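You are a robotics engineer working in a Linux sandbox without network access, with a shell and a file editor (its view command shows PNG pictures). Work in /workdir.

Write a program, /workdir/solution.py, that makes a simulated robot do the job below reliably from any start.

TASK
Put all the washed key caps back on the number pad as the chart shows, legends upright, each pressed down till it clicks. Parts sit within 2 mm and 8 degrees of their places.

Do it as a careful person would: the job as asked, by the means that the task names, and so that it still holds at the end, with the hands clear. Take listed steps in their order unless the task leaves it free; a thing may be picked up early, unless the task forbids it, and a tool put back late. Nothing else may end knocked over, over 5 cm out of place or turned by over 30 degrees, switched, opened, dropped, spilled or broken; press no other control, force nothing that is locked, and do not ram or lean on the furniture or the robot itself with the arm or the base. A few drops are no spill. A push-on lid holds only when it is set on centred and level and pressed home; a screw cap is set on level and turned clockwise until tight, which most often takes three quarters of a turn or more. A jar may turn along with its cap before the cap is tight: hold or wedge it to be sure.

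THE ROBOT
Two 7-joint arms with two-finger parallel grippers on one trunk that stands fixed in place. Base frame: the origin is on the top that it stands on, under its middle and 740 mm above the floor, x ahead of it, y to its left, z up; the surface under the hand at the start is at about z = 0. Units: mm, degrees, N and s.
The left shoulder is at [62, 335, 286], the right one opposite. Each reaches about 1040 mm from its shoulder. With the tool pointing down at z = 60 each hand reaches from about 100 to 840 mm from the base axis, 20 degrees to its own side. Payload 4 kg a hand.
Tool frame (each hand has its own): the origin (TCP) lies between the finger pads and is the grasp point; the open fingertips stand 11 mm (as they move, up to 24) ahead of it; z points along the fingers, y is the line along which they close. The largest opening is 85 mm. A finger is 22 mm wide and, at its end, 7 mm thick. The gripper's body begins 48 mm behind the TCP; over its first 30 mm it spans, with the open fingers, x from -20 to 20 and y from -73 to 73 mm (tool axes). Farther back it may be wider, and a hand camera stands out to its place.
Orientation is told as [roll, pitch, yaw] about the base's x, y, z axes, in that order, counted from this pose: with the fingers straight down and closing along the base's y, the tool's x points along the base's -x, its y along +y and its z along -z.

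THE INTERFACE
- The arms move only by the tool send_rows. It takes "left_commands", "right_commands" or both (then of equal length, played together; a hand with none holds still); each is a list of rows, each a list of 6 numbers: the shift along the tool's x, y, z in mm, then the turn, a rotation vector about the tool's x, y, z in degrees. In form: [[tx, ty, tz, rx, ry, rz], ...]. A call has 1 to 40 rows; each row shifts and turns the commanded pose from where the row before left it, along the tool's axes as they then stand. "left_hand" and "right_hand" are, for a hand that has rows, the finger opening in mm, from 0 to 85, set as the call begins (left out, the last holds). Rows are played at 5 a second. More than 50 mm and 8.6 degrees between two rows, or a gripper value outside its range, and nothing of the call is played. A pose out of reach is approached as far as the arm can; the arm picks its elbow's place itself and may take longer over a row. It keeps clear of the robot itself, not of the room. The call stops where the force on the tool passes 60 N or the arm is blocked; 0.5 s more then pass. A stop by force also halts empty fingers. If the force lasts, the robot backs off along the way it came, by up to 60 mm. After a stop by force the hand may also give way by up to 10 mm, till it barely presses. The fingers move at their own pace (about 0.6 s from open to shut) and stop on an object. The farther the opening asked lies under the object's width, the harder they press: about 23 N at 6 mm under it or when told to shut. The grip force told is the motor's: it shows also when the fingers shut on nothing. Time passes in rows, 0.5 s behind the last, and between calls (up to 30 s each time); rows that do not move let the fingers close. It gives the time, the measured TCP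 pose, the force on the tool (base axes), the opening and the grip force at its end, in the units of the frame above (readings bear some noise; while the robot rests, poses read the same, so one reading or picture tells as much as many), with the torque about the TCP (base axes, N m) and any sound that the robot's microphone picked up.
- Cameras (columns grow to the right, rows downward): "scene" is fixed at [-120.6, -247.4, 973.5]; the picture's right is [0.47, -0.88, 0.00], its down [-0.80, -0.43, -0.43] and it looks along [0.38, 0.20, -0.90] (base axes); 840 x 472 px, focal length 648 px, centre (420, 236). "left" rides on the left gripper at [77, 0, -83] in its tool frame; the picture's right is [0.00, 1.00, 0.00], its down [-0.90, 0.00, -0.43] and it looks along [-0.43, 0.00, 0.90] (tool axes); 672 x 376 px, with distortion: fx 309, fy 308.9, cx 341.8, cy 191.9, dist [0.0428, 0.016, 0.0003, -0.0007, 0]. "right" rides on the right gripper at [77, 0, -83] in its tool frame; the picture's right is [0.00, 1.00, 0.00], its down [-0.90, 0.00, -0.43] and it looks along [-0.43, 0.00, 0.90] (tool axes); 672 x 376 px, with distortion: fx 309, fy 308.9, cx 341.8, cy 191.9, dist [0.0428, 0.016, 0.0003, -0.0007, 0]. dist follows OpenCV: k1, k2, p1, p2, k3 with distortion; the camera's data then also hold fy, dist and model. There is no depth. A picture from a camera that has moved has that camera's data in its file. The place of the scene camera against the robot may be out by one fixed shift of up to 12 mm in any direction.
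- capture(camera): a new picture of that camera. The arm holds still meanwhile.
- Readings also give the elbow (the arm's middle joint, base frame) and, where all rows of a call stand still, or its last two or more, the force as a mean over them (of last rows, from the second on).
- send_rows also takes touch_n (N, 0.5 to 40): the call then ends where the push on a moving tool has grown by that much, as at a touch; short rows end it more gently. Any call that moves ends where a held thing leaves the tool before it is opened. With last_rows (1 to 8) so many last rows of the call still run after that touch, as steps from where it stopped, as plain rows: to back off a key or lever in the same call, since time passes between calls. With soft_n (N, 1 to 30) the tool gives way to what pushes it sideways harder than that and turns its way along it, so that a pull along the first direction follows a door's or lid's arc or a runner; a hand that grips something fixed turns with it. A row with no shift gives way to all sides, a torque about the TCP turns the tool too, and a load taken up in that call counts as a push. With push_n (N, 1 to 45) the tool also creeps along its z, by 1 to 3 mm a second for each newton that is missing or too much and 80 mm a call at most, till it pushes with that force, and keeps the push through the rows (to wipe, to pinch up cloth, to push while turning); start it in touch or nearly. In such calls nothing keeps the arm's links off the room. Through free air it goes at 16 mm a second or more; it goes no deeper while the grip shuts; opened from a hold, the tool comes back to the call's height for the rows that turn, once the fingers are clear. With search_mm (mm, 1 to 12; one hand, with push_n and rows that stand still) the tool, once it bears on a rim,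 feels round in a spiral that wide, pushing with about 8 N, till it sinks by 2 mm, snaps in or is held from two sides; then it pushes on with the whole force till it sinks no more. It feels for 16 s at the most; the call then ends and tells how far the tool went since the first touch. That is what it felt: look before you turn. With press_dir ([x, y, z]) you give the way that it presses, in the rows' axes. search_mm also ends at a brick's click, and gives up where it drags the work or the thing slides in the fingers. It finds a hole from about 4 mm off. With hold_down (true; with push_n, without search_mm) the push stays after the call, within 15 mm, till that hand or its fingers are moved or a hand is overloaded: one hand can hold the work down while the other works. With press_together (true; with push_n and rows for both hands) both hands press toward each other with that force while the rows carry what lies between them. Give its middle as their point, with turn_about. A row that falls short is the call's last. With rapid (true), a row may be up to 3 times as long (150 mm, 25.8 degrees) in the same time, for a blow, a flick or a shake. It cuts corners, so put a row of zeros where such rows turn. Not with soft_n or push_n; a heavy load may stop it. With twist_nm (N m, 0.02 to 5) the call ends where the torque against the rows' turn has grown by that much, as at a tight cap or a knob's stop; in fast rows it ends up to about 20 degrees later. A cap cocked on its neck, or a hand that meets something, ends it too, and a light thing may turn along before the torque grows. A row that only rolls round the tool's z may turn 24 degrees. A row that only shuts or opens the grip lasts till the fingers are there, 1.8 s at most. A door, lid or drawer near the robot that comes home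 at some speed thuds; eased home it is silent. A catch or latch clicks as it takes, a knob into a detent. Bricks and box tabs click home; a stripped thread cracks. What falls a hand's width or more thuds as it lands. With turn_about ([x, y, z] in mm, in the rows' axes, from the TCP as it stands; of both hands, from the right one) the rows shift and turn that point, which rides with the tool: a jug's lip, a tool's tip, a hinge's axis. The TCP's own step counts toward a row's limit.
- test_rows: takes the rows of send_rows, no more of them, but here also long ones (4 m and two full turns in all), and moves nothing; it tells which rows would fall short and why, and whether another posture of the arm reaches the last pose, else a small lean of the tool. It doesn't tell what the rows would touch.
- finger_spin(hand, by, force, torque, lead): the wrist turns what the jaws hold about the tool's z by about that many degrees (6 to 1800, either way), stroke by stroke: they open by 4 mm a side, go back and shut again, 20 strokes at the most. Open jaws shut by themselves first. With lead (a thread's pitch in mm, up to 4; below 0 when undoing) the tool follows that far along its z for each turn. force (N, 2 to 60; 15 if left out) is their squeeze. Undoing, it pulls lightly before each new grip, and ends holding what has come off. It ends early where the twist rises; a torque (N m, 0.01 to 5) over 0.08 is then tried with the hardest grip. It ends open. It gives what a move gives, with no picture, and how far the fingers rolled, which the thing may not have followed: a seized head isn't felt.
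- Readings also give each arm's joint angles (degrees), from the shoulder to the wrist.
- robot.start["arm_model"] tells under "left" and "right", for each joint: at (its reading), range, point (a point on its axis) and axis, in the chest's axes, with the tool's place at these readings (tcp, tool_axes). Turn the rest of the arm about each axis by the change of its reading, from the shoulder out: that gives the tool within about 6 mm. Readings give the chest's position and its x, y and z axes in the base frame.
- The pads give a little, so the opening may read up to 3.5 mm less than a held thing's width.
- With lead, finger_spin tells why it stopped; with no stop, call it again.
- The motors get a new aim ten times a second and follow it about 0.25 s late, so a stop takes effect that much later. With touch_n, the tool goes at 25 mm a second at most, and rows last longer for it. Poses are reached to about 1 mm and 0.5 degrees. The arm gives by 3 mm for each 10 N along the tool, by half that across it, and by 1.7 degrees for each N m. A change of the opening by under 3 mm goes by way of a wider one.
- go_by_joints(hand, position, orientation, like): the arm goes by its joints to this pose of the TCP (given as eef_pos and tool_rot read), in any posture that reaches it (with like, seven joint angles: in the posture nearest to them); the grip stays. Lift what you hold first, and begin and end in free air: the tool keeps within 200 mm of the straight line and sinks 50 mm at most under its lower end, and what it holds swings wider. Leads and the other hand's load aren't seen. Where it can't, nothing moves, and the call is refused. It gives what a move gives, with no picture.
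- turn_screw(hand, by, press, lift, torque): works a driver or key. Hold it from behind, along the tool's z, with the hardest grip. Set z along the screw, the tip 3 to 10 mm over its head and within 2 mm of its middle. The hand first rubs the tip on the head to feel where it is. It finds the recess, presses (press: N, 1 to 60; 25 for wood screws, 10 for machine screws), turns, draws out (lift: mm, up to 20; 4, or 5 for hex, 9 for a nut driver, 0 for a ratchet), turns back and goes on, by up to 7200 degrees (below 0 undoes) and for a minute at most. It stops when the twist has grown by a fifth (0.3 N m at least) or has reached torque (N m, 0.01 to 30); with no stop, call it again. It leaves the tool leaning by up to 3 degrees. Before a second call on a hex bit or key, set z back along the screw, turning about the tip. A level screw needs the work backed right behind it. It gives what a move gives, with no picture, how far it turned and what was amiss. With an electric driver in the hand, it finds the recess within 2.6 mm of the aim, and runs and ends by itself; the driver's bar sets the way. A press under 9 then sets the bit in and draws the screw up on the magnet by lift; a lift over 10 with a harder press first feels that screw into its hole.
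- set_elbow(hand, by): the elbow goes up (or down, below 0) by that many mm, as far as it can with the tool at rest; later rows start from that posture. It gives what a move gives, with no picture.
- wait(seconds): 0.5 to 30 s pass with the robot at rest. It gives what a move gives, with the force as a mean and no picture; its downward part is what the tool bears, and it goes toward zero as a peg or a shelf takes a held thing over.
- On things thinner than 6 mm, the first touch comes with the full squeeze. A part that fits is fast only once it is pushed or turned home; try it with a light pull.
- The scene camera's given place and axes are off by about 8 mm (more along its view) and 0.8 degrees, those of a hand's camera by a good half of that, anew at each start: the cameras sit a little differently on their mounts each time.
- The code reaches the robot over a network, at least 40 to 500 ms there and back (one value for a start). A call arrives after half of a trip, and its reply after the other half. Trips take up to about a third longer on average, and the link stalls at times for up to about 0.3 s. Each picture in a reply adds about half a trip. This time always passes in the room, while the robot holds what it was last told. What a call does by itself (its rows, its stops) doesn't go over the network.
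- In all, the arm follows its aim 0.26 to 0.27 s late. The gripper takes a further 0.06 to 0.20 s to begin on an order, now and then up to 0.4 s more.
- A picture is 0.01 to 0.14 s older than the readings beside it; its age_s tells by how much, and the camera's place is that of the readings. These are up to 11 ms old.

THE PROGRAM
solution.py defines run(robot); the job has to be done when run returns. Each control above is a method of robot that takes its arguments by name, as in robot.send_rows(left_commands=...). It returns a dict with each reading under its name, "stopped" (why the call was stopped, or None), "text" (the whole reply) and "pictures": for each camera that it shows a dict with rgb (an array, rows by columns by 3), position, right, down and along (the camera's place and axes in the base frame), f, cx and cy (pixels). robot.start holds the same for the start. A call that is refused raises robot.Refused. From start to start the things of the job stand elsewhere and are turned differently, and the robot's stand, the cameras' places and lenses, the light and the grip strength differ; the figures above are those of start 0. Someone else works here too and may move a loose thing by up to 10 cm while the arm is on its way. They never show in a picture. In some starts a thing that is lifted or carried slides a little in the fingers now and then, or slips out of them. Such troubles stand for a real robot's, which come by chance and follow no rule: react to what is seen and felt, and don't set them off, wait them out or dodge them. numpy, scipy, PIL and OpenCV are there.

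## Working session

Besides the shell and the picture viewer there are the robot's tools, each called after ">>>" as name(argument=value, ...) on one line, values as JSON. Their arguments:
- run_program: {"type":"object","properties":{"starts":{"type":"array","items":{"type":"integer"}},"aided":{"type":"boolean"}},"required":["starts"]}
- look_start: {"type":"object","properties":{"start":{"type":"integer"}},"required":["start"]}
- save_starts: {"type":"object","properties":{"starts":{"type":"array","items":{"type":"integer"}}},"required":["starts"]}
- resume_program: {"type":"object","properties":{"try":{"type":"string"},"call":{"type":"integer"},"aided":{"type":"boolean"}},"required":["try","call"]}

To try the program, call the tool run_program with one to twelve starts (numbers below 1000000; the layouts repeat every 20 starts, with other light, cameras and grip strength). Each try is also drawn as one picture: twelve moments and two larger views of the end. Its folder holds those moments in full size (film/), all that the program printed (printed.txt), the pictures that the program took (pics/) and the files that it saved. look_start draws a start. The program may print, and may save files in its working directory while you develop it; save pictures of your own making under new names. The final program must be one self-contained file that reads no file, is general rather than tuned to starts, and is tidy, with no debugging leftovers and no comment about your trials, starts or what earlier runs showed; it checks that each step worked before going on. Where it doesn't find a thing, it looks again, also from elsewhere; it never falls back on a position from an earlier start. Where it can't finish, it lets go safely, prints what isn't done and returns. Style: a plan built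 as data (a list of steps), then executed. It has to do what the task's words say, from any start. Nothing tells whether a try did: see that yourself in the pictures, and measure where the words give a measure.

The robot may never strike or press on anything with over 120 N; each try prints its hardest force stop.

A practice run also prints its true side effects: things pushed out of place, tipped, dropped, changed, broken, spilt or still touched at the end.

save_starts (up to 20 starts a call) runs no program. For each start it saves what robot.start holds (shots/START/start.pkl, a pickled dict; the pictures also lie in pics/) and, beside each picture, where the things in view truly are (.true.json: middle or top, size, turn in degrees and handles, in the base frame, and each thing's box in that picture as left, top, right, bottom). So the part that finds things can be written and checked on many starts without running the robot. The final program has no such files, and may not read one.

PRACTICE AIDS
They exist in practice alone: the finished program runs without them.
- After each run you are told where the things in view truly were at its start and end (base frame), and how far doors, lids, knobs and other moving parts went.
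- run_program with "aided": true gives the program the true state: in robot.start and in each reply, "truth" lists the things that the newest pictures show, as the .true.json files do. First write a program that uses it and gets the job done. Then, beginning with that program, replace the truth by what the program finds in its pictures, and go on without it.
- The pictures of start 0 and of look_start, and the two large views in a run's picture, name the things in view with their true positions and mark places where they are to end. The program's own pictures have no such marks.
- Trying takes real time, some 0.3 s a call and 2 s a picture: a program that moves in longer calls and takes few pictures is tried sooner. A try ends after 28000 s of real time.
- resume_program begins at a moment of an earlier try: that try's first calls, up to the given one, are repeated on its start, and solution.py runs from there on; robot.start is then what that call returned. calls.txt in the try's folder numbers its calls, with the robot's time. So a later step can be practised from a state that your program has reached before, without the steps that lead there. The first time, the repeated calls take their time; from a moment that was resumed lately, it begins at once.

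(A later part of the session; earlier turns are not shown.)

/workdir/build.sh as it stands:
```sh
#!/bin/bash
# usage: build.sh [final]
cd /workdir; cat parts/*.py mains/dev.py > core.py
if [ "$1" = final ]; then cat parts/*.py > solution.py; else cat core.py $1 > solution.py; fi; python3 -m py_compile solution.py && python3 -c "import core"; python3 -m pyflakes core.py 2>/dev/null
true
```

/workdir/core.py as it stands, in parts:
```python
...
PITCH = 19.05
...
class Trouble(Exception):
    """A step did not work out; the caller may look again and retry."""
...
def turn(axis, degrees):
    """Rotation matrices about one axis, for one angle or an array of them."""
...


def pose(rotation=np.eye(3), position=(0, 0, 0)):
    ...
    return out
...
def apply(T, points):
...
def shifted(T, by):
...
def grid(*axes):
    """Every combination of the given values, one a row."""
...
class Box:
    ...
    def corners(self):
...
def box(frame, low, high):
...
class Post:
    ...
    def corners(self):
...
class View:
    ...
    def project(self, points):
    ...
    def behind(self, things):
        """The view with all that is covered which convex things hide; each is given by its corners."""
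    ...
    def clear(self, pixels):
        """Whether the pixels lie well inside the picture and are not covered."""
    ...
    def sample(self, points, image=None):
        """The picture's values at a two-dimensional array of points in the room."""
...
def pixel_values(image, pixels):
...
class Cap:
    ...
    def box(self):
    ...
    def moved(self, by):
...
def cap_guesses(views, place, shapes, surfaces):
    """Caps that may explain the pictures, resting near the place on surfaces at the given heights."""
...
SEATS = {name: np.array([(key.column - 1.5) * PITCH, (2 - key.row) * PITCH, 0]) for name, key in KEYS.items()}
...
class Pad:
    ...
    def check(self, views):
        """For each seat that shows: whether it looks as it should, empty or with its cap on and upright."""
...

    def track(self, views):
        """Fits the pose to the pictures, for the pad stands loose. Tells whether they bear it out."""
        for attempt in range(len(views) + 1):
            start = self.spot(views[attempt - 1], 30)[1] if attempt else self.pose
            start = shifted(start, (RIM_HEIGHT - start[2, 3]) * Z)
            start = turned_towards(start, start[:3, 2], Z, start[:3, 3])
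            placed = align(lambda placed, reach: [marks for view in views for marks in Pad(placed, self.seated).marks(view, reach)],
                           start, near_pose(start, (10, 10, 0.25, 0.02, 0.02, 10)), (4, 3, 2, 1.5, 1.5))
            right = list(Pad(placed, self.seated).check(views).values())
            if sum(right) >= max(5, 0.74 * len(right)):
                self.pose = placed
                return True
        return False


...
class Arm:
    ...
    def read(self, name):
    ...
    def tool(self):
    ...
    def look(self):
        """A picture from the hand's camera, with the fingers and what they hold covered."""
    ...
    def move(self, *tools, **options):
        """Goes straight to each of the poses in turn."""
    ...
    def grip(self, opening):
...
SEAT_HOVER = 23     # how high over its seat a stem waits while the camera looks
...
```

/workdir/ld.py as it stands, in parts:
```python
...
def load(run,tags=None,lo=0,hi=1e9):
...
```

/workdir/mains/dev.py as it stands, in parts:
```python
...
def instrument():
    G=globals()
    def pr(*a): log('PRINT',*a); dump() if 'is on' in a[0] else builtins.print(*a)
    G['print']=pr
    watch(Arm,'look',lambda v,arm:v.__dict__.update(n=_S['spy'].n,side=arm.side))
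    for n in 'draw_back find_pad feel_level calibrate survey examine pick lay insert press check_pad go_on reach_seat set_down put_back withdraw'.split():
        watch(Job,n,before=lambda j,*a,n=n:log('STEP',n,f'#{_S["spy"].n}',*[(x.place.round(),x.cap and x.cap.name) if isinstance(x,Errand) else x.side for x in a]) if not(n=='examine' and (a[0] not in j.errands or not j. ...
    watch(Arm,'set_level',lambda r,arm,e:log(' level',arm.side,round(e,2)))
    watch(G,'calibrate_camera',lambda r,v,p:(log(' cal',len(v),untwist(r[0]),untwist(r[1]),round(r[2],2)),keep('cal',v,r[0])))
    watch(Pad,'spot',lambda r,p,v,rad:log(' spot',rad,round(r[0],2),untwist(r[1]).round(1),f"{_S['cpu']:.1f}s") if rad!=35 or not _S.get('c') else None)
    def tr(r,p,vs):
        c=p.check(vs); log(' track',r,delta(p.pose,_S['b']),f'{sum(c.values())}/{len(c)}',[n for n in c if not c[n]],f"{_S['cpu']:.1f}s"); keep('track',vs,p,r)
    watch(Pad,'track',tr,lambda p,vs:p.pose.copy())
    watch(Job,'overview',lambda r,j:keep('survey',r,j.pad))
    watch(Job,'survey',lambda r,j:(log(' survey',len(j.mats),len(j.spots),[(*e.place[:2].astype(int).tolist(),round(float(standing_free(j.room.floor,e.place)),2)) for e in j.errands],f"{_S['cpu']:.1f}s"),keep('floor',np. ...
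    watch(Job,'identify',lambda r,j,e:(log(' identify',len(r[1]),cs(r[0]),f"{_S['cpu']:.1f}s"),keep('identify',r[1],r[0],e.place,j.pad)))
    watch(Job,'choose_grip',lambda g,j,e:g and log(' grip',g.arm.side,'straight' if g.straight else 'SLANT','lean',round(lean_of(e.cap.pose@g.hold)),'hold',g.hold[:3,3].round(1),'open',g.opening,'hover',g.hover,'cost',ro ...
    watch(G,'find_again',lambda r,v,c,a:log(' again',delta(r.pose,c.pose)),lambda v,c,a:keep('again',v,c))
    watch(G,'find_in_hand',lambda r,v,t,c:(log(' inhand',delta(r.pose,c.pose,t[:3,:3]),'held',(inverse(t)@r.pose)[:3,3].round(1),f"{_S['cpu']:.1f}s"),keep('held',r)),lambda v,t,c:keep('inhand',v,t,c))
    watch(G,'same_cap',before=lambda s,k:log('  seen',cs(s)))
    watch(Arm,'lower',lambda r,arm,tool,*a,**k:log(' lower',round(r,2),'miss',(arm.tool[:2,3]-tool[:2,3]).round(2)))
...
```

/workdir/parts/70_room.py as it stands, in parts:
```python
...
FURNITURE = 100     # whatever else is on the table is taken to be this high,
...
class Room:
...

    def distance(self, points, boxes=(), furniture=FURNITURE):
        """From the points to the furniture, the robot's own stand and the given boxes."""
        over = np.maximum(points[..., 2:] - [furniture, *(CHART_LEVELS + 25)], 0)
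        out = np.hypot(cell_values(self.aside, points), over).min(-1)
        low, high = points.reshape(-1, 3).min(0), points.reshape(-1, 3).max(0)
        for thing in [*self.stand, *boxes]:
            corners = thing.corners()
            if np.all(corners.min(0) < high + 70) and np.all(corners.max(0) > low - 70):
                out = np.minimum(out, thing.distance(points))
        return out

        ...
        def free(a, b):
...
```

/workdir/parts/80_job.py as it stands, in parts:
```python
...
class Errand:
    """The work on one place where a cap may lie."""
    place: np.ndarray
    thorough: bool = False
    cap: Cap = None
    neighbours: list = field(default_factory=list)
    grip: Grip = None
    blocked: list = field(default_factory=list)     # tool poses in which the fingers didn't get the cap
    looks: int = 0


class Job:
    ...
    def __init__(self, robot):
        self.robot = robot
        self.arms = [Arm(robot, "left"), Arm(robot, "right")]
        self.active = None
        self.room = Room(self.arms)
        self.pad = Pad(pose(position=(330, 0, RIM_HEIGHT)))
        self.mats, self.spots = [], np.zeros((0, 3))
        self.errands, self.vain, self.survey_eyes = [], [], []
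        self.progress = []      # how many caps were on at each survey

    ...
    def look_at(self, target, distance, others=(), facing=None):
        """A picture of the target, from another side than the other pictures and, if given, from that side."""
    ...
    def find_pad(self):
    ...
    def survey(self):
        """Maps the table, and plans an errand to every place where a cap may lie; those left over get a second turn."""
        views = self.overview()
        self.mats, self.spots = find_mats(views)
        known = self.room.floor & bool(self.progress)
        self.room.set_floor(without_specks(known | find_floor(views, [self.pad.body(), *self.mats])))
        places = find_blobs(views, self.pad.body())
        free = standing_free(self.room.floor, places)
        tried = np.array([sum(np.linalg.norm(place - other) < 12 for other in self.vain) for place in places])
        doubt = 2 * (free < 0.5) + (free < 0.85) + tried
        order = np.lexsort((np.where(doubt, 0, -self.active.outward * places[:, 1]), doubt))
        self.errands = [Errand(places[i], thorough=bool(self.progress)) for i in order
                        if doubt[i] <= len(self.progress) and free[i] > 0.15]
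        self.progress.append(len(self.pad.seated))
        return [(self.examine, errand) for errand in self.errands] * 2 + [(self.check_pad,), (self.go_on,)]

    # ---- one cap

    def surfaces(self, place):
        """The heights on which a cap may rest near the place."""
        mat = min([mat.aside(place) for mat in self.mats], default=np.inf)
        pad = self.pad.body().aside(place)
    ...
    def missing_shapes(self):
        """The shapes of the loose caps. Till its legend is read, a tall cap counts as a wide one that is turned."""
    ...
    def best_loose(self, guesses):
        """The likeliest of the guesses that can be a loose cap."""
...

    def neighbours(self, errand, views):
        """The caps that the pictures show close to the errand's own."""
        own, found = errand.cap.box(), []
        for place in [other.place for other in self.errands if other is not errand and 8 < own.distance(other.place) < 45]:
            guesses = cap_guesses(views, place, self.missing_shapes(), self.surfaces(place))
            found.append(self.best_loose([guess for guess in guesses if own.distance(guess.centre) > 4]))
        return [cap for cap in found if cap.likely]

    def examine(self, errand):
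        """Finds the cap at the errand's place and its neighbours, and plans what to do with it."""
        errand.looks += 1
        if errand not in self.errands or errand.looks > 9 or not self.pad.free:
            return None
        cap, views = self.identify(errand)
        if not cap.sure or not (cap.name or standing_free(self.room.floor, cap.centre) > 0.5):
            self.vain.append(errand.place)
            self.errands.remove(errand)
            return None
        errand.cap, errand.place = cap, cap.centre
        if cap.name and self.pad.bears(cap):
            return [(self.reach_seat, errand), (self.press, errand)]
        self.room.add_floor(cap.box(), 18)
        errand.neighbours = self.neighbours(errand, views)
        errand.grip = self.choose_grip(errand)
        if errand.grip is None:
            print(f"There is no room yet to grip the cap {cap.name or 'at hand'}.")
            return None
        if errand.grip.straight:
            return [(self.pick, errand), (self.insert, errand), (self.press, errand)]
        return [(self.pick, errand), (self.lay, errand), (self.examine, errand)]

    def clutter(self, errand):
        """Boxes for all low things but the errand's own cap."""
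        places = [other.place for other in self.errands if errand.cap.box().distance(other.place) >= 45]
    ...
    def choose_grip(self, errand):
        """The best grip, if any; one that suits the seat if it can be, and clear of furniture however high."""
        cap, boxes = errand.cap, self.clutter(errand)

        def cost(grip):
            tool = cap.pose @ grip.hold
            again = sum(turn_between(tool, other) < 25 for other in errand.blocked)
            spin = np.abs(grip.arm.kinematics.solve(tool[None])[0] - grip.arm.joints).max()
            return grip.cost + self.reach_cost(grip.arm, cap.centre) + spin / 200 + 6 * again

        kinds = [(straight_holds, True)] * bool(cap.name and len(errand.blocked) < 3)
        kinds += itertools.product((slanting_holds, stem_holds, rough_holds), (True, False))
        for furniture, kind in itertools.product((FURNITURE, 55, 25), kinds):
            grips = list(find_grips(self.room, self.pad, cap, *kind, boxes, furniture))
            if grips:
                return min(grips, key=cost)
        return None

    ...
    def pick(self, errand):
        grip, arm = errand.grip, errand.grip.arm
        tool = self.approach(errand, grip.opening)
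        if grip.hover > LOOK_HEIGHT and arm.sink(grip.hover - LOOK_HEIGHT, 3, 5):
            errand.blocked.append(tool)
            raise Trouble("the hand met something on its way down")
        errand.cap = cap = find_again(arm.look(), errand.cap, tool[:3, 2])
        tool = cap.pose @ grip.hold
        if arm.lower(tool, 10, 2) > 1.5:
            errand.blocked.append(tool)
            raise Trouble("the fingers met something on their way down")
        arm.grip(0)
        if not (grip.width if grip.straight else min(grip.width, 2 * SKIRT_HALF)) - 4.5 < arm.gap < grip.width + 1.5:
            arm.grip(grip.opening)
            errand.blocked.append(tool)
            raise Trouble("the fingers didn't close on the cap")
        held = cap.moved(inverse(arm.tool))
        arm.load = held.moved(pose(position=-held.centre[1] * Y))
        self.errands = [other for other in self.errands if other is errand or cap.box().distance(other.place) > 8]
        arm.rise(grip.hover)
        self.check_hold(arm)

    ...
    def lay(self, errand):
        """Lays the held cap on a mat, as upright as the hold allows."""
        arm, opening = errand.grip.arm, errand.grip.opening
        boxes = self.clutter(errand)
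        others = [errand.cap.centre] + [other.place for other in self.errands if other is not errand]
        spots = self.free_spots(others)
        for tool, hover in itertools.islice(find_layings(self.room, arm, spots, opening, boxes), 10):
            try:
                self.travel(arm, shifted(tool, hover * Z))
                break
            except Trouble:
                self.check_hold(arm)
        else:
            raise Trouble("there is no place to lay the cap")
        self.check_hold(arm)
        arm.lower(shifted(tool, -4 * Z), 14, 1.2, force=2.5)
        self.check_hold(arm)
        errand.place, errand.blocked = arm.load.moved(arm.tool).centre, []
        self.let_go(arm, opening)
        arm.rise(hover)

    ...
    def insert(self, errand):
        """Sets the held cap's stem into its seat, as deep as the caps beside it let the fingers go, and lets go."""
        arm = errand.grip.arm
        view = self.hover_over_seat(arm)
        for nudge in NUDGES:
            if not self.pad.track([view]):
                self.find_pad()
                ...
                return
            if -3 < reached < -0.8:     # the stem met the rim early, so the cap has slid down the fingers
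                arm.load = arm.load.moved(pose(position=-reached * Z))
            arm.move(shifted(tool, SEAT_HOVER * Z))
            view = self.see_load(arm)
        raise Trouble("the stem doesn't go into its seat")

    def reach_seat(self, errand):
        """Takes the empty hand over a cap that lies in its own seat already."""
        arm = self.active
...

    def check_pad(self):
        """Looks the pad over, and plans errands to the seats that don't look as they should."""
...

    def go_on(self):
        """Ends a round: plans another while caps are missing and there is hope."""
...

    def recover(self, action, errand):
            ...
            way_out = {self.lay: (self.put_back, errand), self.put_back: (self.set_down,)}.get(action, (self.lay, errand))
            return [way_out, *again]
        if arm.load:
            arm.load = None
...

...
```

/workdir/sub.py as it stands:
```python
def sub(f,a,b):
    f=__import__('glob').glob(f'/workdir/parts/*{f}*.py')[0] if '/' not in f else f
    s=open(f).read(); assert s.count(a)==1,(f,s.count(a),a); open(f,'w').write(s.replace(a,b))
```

```bash
cd /workdir; cat > e9.py <<'E'
from sub import sub
sub('55_pad','''    def track(self, views):''','''    def littered(self, view):
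        """The free seats round which something bright hides the dark plate."""
        view = view.behind(self.cap(name).corners(1.12) for name in self.seated)
        light = view.rgb.max(2)
        white = np.percentile(view.sample(apply(self.pose, grid(range(-38, 39), range(-47, 48), (0,)))[None], light), 95)
        lanes = grid(np.linspace(-PITCH / 2, PITCH / 2, 9), np.linspace(-PITCH / 2, PITCH / 2, 9), (-2.5,))
        lanes = lanes[np.abs(lanes).max(1) > 9]
        pixels = view.project(apply(self.pose, np.array(list(SEATS.values()))[:, None] + lanes))
        bright = np.sum(view.clear(pixels) & (pixel_values(light, pixels) > 0.52 * white), 1)
        return {name for name, count in zip(SEATS, bright) if count > 3 and name in self.free}

    def track(self, views):''')
s=open('parts/80_job.py').read()
a=s.index('    def check_pad(self):'); b=s.index('    def go_on(self):')
s=s[:a]+'''    def check_pad(self, second=False):
        """Looks the pad over, and plans errands to the seats that don't look as they should, and a second check.

        A cap that still looks wrong then, when stray ones have been cleared away, no longer counts as seated.
        """
        views, wrong = [], []
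        for _ in range(2):
            views.append(self.look_at(self.pad.centre + 8 * Z, 165, views))
            if not self.pad.track(views[-1:]):
                self.find_pad()
                views[-1] = self.active.look()
            wrong.append({name for name, right in self.pad.check(views[-1:]).items() if not right} | self.pad.littered(views[-1]))
        amiss = sorted(wrong[0] & wrong[1] or wrong[0] | wrong[1])
        if not amiss:
            return None
        print("These seats don't look right: " + ", ".join(amiss))
        self.pad.seated = [name for name in self.pad.seated if not (second and name in wrong[0] & wrong[1])]
        errands = [Errand(self.pad.cap(name, 8).centre, thorough=True) for name in amiss]
        return self.take_on(errands) + [(self.check_pad, True)] * (not second)

'''+s[b:]
open('parts/80_job.py','w').write(s)
sub('80_job','''    blocked: list = field(default_factory=list)     # tool poses in which the fingers didn't get the cap
''','')
sub('80_job','''        self.progress = []      # how many''','''        self.blocked = []       # tool poses in which the fingers didn't get their cap
        self.progress = []      # how many''')
sub('80_job','''        self.errands = [Errand(places[i], thorough=bool(self.progress)) for i in order
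                        if doubt[i] <= len(self.progress) and free[i] > 0.15]
        self.progress.append(len(self.pad.seated))
        return [(self.examine, errand) for errand in self.errands] * 2 + [(self.check_pad,), (self.go_on,)]
''','''        errands = [Errand(places[i], thorough=bool(self.progress)) for i in order
                   if doubt[i] <= len(self.progress) and free[i] > 0.15]
        self.errands = []
        self.progress.append(len(self.pad.seated))
        return self.take_on(errands) * 2 + [(self.check_pad,), (self.go_on,)]

    def take_on(self, errands):
        self.errands += errands
        return [(self.examine, errand) for errand in errands]
''')
sub('80_job','''    def neighbours(self, errand, views):
        """The caps that the pictures show close to the errand's own."""
        own, found = errand.cap.box(), []
        for place in [other.place for other in self.errands if other is not errand and 8 < own.distance(other.place) < 45]:
            guesses = cap_guesses(views, place, self.missing_shapes(), self.surfaces(place))
            found.append(self.best_loose([guess for guess in guesses if own.distance(guess.centre) > 4]))
        return [cap for cap in found if cap.likely]
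''','''    def blocked_at(self, cap):
        return [tool for tool in self.blocked if cap.box().distance(tool[:3, 3]) < 28]

    def neighbours(self, errand, views):
        """The caps that the pictures show close to the errand's own; all round it, if a grip has failed there."""
        own, found = errand.cap.box(), []
        places = [other.place for other in self.errands if other is not errand and 8 < own.distance(other.place) < 45]
        if self.blocked_at(errand.cap):
            places += list(errand.place + turn(Z, np.arange(0, 360, 60)) @ (23 * X))
        for place in places:
            guesses = cap_guesses(views, place, self.missing_shapes(), self.surfaces(place))
            cap = self.best_loose([guess for guess in guesses if own.distance(guess.centre) > 4])
            if cap.likely and all(other.box().distance(cap.centre) > 0 or other.score < cap.score for other in found):
                found = [other for other in found if other.box().distance(cap.centre) > 0] + [cap]
        return found
''')
sub('80_job','''        errand.grip = self.choose_grip(errand)
        if errand.grip is None:
            print(f"There is no room yet to grip the cap {cap.name or 'at hand'}.")
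            return None
        if errand.grip.straight:
            return [(self.pick, errand), (self.insert, errand), (self.press, errand)]
        return [(self.pick, errand), (self.lay, errand), (self.examine, errand)]
''','''        errand.grip = self.choose_grip(errand)
        later = self.take_on([Errand(other.centre, thorough=True) for other in errand.neighbours if other.sure
                              and all(other.box().distance(known.place) > 8 for known in self.errands)])
        if errand.grip is None:
            print(f"There is no room yet to grip the cap {cap.name or 'at hand'}.")
            return later
        if errand.grip.straight:
            return [(self.pick, errand), (self.insert, errand), (self.press, errand), *later]
        return [(self.pick, errand), (self.lay, errand), (self.examine, errand), *later]
''')
sub('80_job','''        """The best grip, if any; one that suits the seat if it can be, and clear of furniture however high."""
        cap, boxes = errand.cap, self.clutter(errand)
''','''        """The best grip, if any; one that suits the seat if it can be, and clear of furniture however high.

        After every second failure on this cap, the next kind of grip comes first.
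        """
        cap, boxes, blocked = errand.cap, self.clutter(errand), self.blocked_at(errand.cap)
''')
sub('80_job','for other in errand.blocked)','for other in blocked)')
sub('80_job','''        kinds = [(straight_holds, True)] * bool(cap.name and len(errand.blocked) < 3)
        kinds += itertools.product((slanting_holds, stem_holds, rough_holds), (True, False))
''','''        kinds = deque([(straight_holds, True)] * bool(cap.name))
        kinds += [(holds, upright) for upright in (True, False) for holds in (slanting_holds, stem_holds, rough_holds)]
        kinds.rotate(-(len(blocked) // 2))
''')
s=open('parts/80_job.py').read()
s=s.replace('errand.blocked.append(tool)','self.blocked.append(tool)')
open('parts/80_job.py','w').write(s)
sub('80_job','''        self.errands = [other for other in self.errands if other is errand or cap.box().distance(other.place) > 8]
''','''        self.errands = [other for other in self.errands if other is errand or cap.box().distance(other.place) > 8]
        self.blocked = [other for other in self.blocked if cap.box().distance(other[:3, 3]) >= 28]
''')
sub('80_job','errand.place, errand.blocked = arm.load.moved(arm.tool).centre, []','errand.place = arm.load.moved(arm.tool).centre')
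sub('80_job','''            if -3 < reached < -0.8:     # the stem met the rim early, so the cap has slid down the fingers
                arm.load = arm.load.moved(pose(position=-reached * Z))
            arm.move(shifted(tool, SEAT_HOVER * Z))
''','''            arm.move(shifted(tool, SEAT_HOVER * Z))
            if reached < -4:
                raise Trouble("something lies over the seat")
            if -3 < reached < -0.8:     # the stem met the rim early, so the cap has slid down the fingers
                arm.load = arm.load.moved(pose(position=-reached * Z))
''')
sub('80_job','''            return [way_out, *again]
''','''            return [way_out, *[(self.check_pad,)] * (action == self.insert), *again]
''')
sub('70_room','''    def distance(self, points, boxes=(), furniture=FURNITURE):''','''    def distance(self, points, boxes=(), furniture=FURNITURE):''')
E
python3 e9.py; sed -i "s/if isinstance(x,Errand) else x.side for x in a/if isinstance(x,Errand) else getattr(x,'side',x) for x in a/" mains/dev.py; ./build.sh mains/exp4.py;  awk -F'[][]' '($2>1268 && $2<1291)' runs/018_start4/log.txt | cut -c1-170 | uniq -c -f1
```

```text
      1 [1269]   #793 send l 12 ch_n=14 t=2151.9 2.6s [ 339.5 -140.    49.9] [0.1 0.1 1.2] F [-0.2  1.2  0.3] gap 0.0 TOUCH  heard: snap
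      1 [1269]   #794 send l 2  t=2153.1 0.7s [ 337.7 -140.2   96. ] [0.  0.1 1.2] F [ 0.9 -0.1  0. ] gap 0.0   
      1 [1269] PRINT Back is on.
      1 [1269] STEP examine #794 (array([ 132., -298.,   13.]), None)
      1 [1270]   REFUSED go_by_joints it found no way there; nothing moved
      1 [1272]   #795 go_b l   t=2159.2 2.5s [ 232.2 -222.2   82.6] [ 14.8   3.2 105.7] F [0.  0.4 0.3] gap 0.0   dj 1 
      1 [1272]   REFUSED go_by_joints it found no way there; nothing moved
      1 [1274]   #796 go_b l   t=2162.8 1.3s [ 179.8 -261.8   83.3] [ 18.  -14.  155.1] F [0.2 0.  0. ] gap 0.0   dj 1 
      1 [1274]   REFUSED go_by_joints it found no way there; nothing moved
      1 [1275]   #797 go_b l   t=2165.2 1.0s [ 153.  -280.7   85.5] [  11.8  -23.6 -178.9] F [0.4 0.2 0.2] gap 0.0   dj 1 
      1 [1275]   REFUSED go_by_joints it found no way there; nothing moved
      1 [1276]   keys send_rows ['stopped', 'text', 'clock', 'left hand out of reach, approached as far as the arm can', "left joints allow a turn about the tool's z of", 'chest 
      1 [1276]   #798 send l 4  t=2167.0 0.7s [ 131.  -295.9   87.6] [   2.4  -29.2 -155.3] F [0.  0.2 0.4] gap 0.0   left hand out of reach, approached as far as the arm can: ro
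      1 [1276] PRINT Trying another view: the left arm stopped on its way (None).
      4 [1276]   REFUSED go_by_joints it found no way there; nothing moved
      1 [1277]   #799 send l 1  t=2168.9 0.5s [ 131.2 -296.8   88.5] [   2.1  -29.4 -156.1] F [-0.6 -0.5  0.6] gap 0.0   
      1 [1277]   REFUSED go_by_joints it found no way there; nothing moved
      1 [1277]   #800 send l 1  t=2170.2 0.4s [ 131.  -296.8   88.4] [   2.1  -29.4 -156.1] F [ 0.5 -0.2  0.3] gap 0.0   
      2 [1278]   REFUSED go_by_joints it found no way there; nothing moved
      1 [1278]   #801 send l 1  t=2171.6 0.5s [ 131.2 -296.9   88.5] [   2.1  -29.3 -156.6] F [ 0.5  0.2 -0.3] gap 0.0   
      1 [1278]   REFUSED go_by_joints it found no way there; nothing moved
      1 [1279]   #802 send l 1  t=2172.8 0.5s [ 131.1 -296.8   88.4] [   2.1  -29.4 -156.6] F [ 0.  -0.5  0. ] gap 0.0   
      3 [1279]   REFUSED go_by_joints it found no way there; nothing moved
      1 [1280]   #803 send l 1  t=2174.7 0.4s [ 133.7 -295.8   90.2] [   2.1  -29.4 -155.1] F [-0.4 -0.2  1.2] gap 0.0   
      1 [1280]   REFUSED go_by_joints it found no way there; nothing moved
      1 [1280]   #804 send l 1  t=2175.8 0.4s [ 132.9 -295.9   89.5] [   1.6  -29.5 -157. ] F [-0.6 -0.1 -1.1] gap 0.0   
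      2 [1281]   REFUSED go_by_joints it found no way there; nothing moved
      1 [1281]   #805 send l 1  t=2177.3 0.4s [ 132.9 -296.2   89.7] [   1.7  -29.5 -157.5] F [ 0.3 -0.2 -0.6] gap 0.0   
      1 [1281]   REFUSED go_by_joints it found no way there; nothing moved
      1 [1282]   #806 send l 1  t=2178.5 0.5s [ 131.8 -296.4   89.5] [   1.1  -29.7 -159.2] F [-0.4  0.5  0.1] gap 0.0   
      1 [1282]   #807 send l 3 hand=85 t=2180.4 0.7s [ 131.8 -296.5   89.2] [   1.1  -29.7 -159.2] F [ 0.9  0.3 -0.8] gap 85.3   
      1 [1284]   #809 go_b l   t=2183.8 1.2s [ 142.8 -253.6  135. ] [  -0.2  -30.  -105. ] F [-0.1 -0.4 -0.5] gap 85.3   dj 1 
      1 [1285]   #810 go_b l   t=2185.7 0.6s [ 143.  -253.1   84.7] [  -0.2  -30.  -105. ] F [-0.2 -0.7  0.2] gap 85.3   dj 0 
      1 [1287]  identify 2 + square [ 131.  -293.9    9. ] tilt 0.0 m 0.93 sh 0.67 st 0.15 sc 22.5 1.0s
      1 [1290] PRINT forced rough_holds True 24.1 tilt 0
      1 [1290]  grip left SLANT lean 30 hold [-7.1 -3.5 19.6] open 31.09327935386484 hover 50 cost 14.8 neighbours [] 3.1s
      1 [1290] STEP pick #811 (array([ 131., -294.,    9.]), '+')
```

```bash
cd /workdir; ls; wc -l parts/*.py; cat build.sh; ls runs | tail -20
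```

```text
__pycache__
build.sh
cal0.py
calx.pkl
core.py
devlib.py
e1.py
e2.py
e3.py
e4.py
e5.py
e6.py
e7.py
e8.py
e9.py
embed.py
ev.sh
fits.pkl
ld.py
mains
mc.py
mc2.py
mktemplates.py
mont.py
parts
parts_old
pics
runs
shots
solution.py
st.py
start0
sub.py
t1.py
t10.py
t11.py
t12.py
t13.py
t14.py
t15.py
t16.py
t17.py
t18.py
t19.py
t2.py
t20.py
t21.py
t22.py
t23.py
t24.py
t25.py
t26.py
t27.py
t28.py
t29.py
t3.py
t3.txt
t30.py
t31.py
t4.py
t5.py
t6.py
t7.py
t8.py
t9.py
templates.pkl
v
vers
    20 parts/00_head.py
    21 parts/05_keys.py
   123 parts/10_geom.py
   159 parts/20_view.py
   367 parts/40_cap.py
   109 parts/50_table.py
   194 parts/55_pad.py
   237 parts/60_arm.py
   182 parts/70_room.py
   132 parts/75_grip.py
   521 parts/80_job.py
    44 parts/95_data.py
  2109 total
#!/bin/bash
# usage: build.sh [final]
cd /workdir; cat parts/*.py mains/dev.py > core.py
if [ "$1" = final ]; then cat parts/*.py > solution.py; else cat core.py $1 > solution.py; fi; python3 -m py_compile solution.py && python3 -c "import core"; python3 -m pyflakes core.py 2>/dev/null
true
012_start0
013_start41
013_start48
013_start50
013_start59
014_start41
015_start41
016_start41
017_start43
017_start44
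017_start47
017_start53
017_start55
017_start56
018_start15
018_start4
019_start2
019_start5
019_start6
019_start9
```

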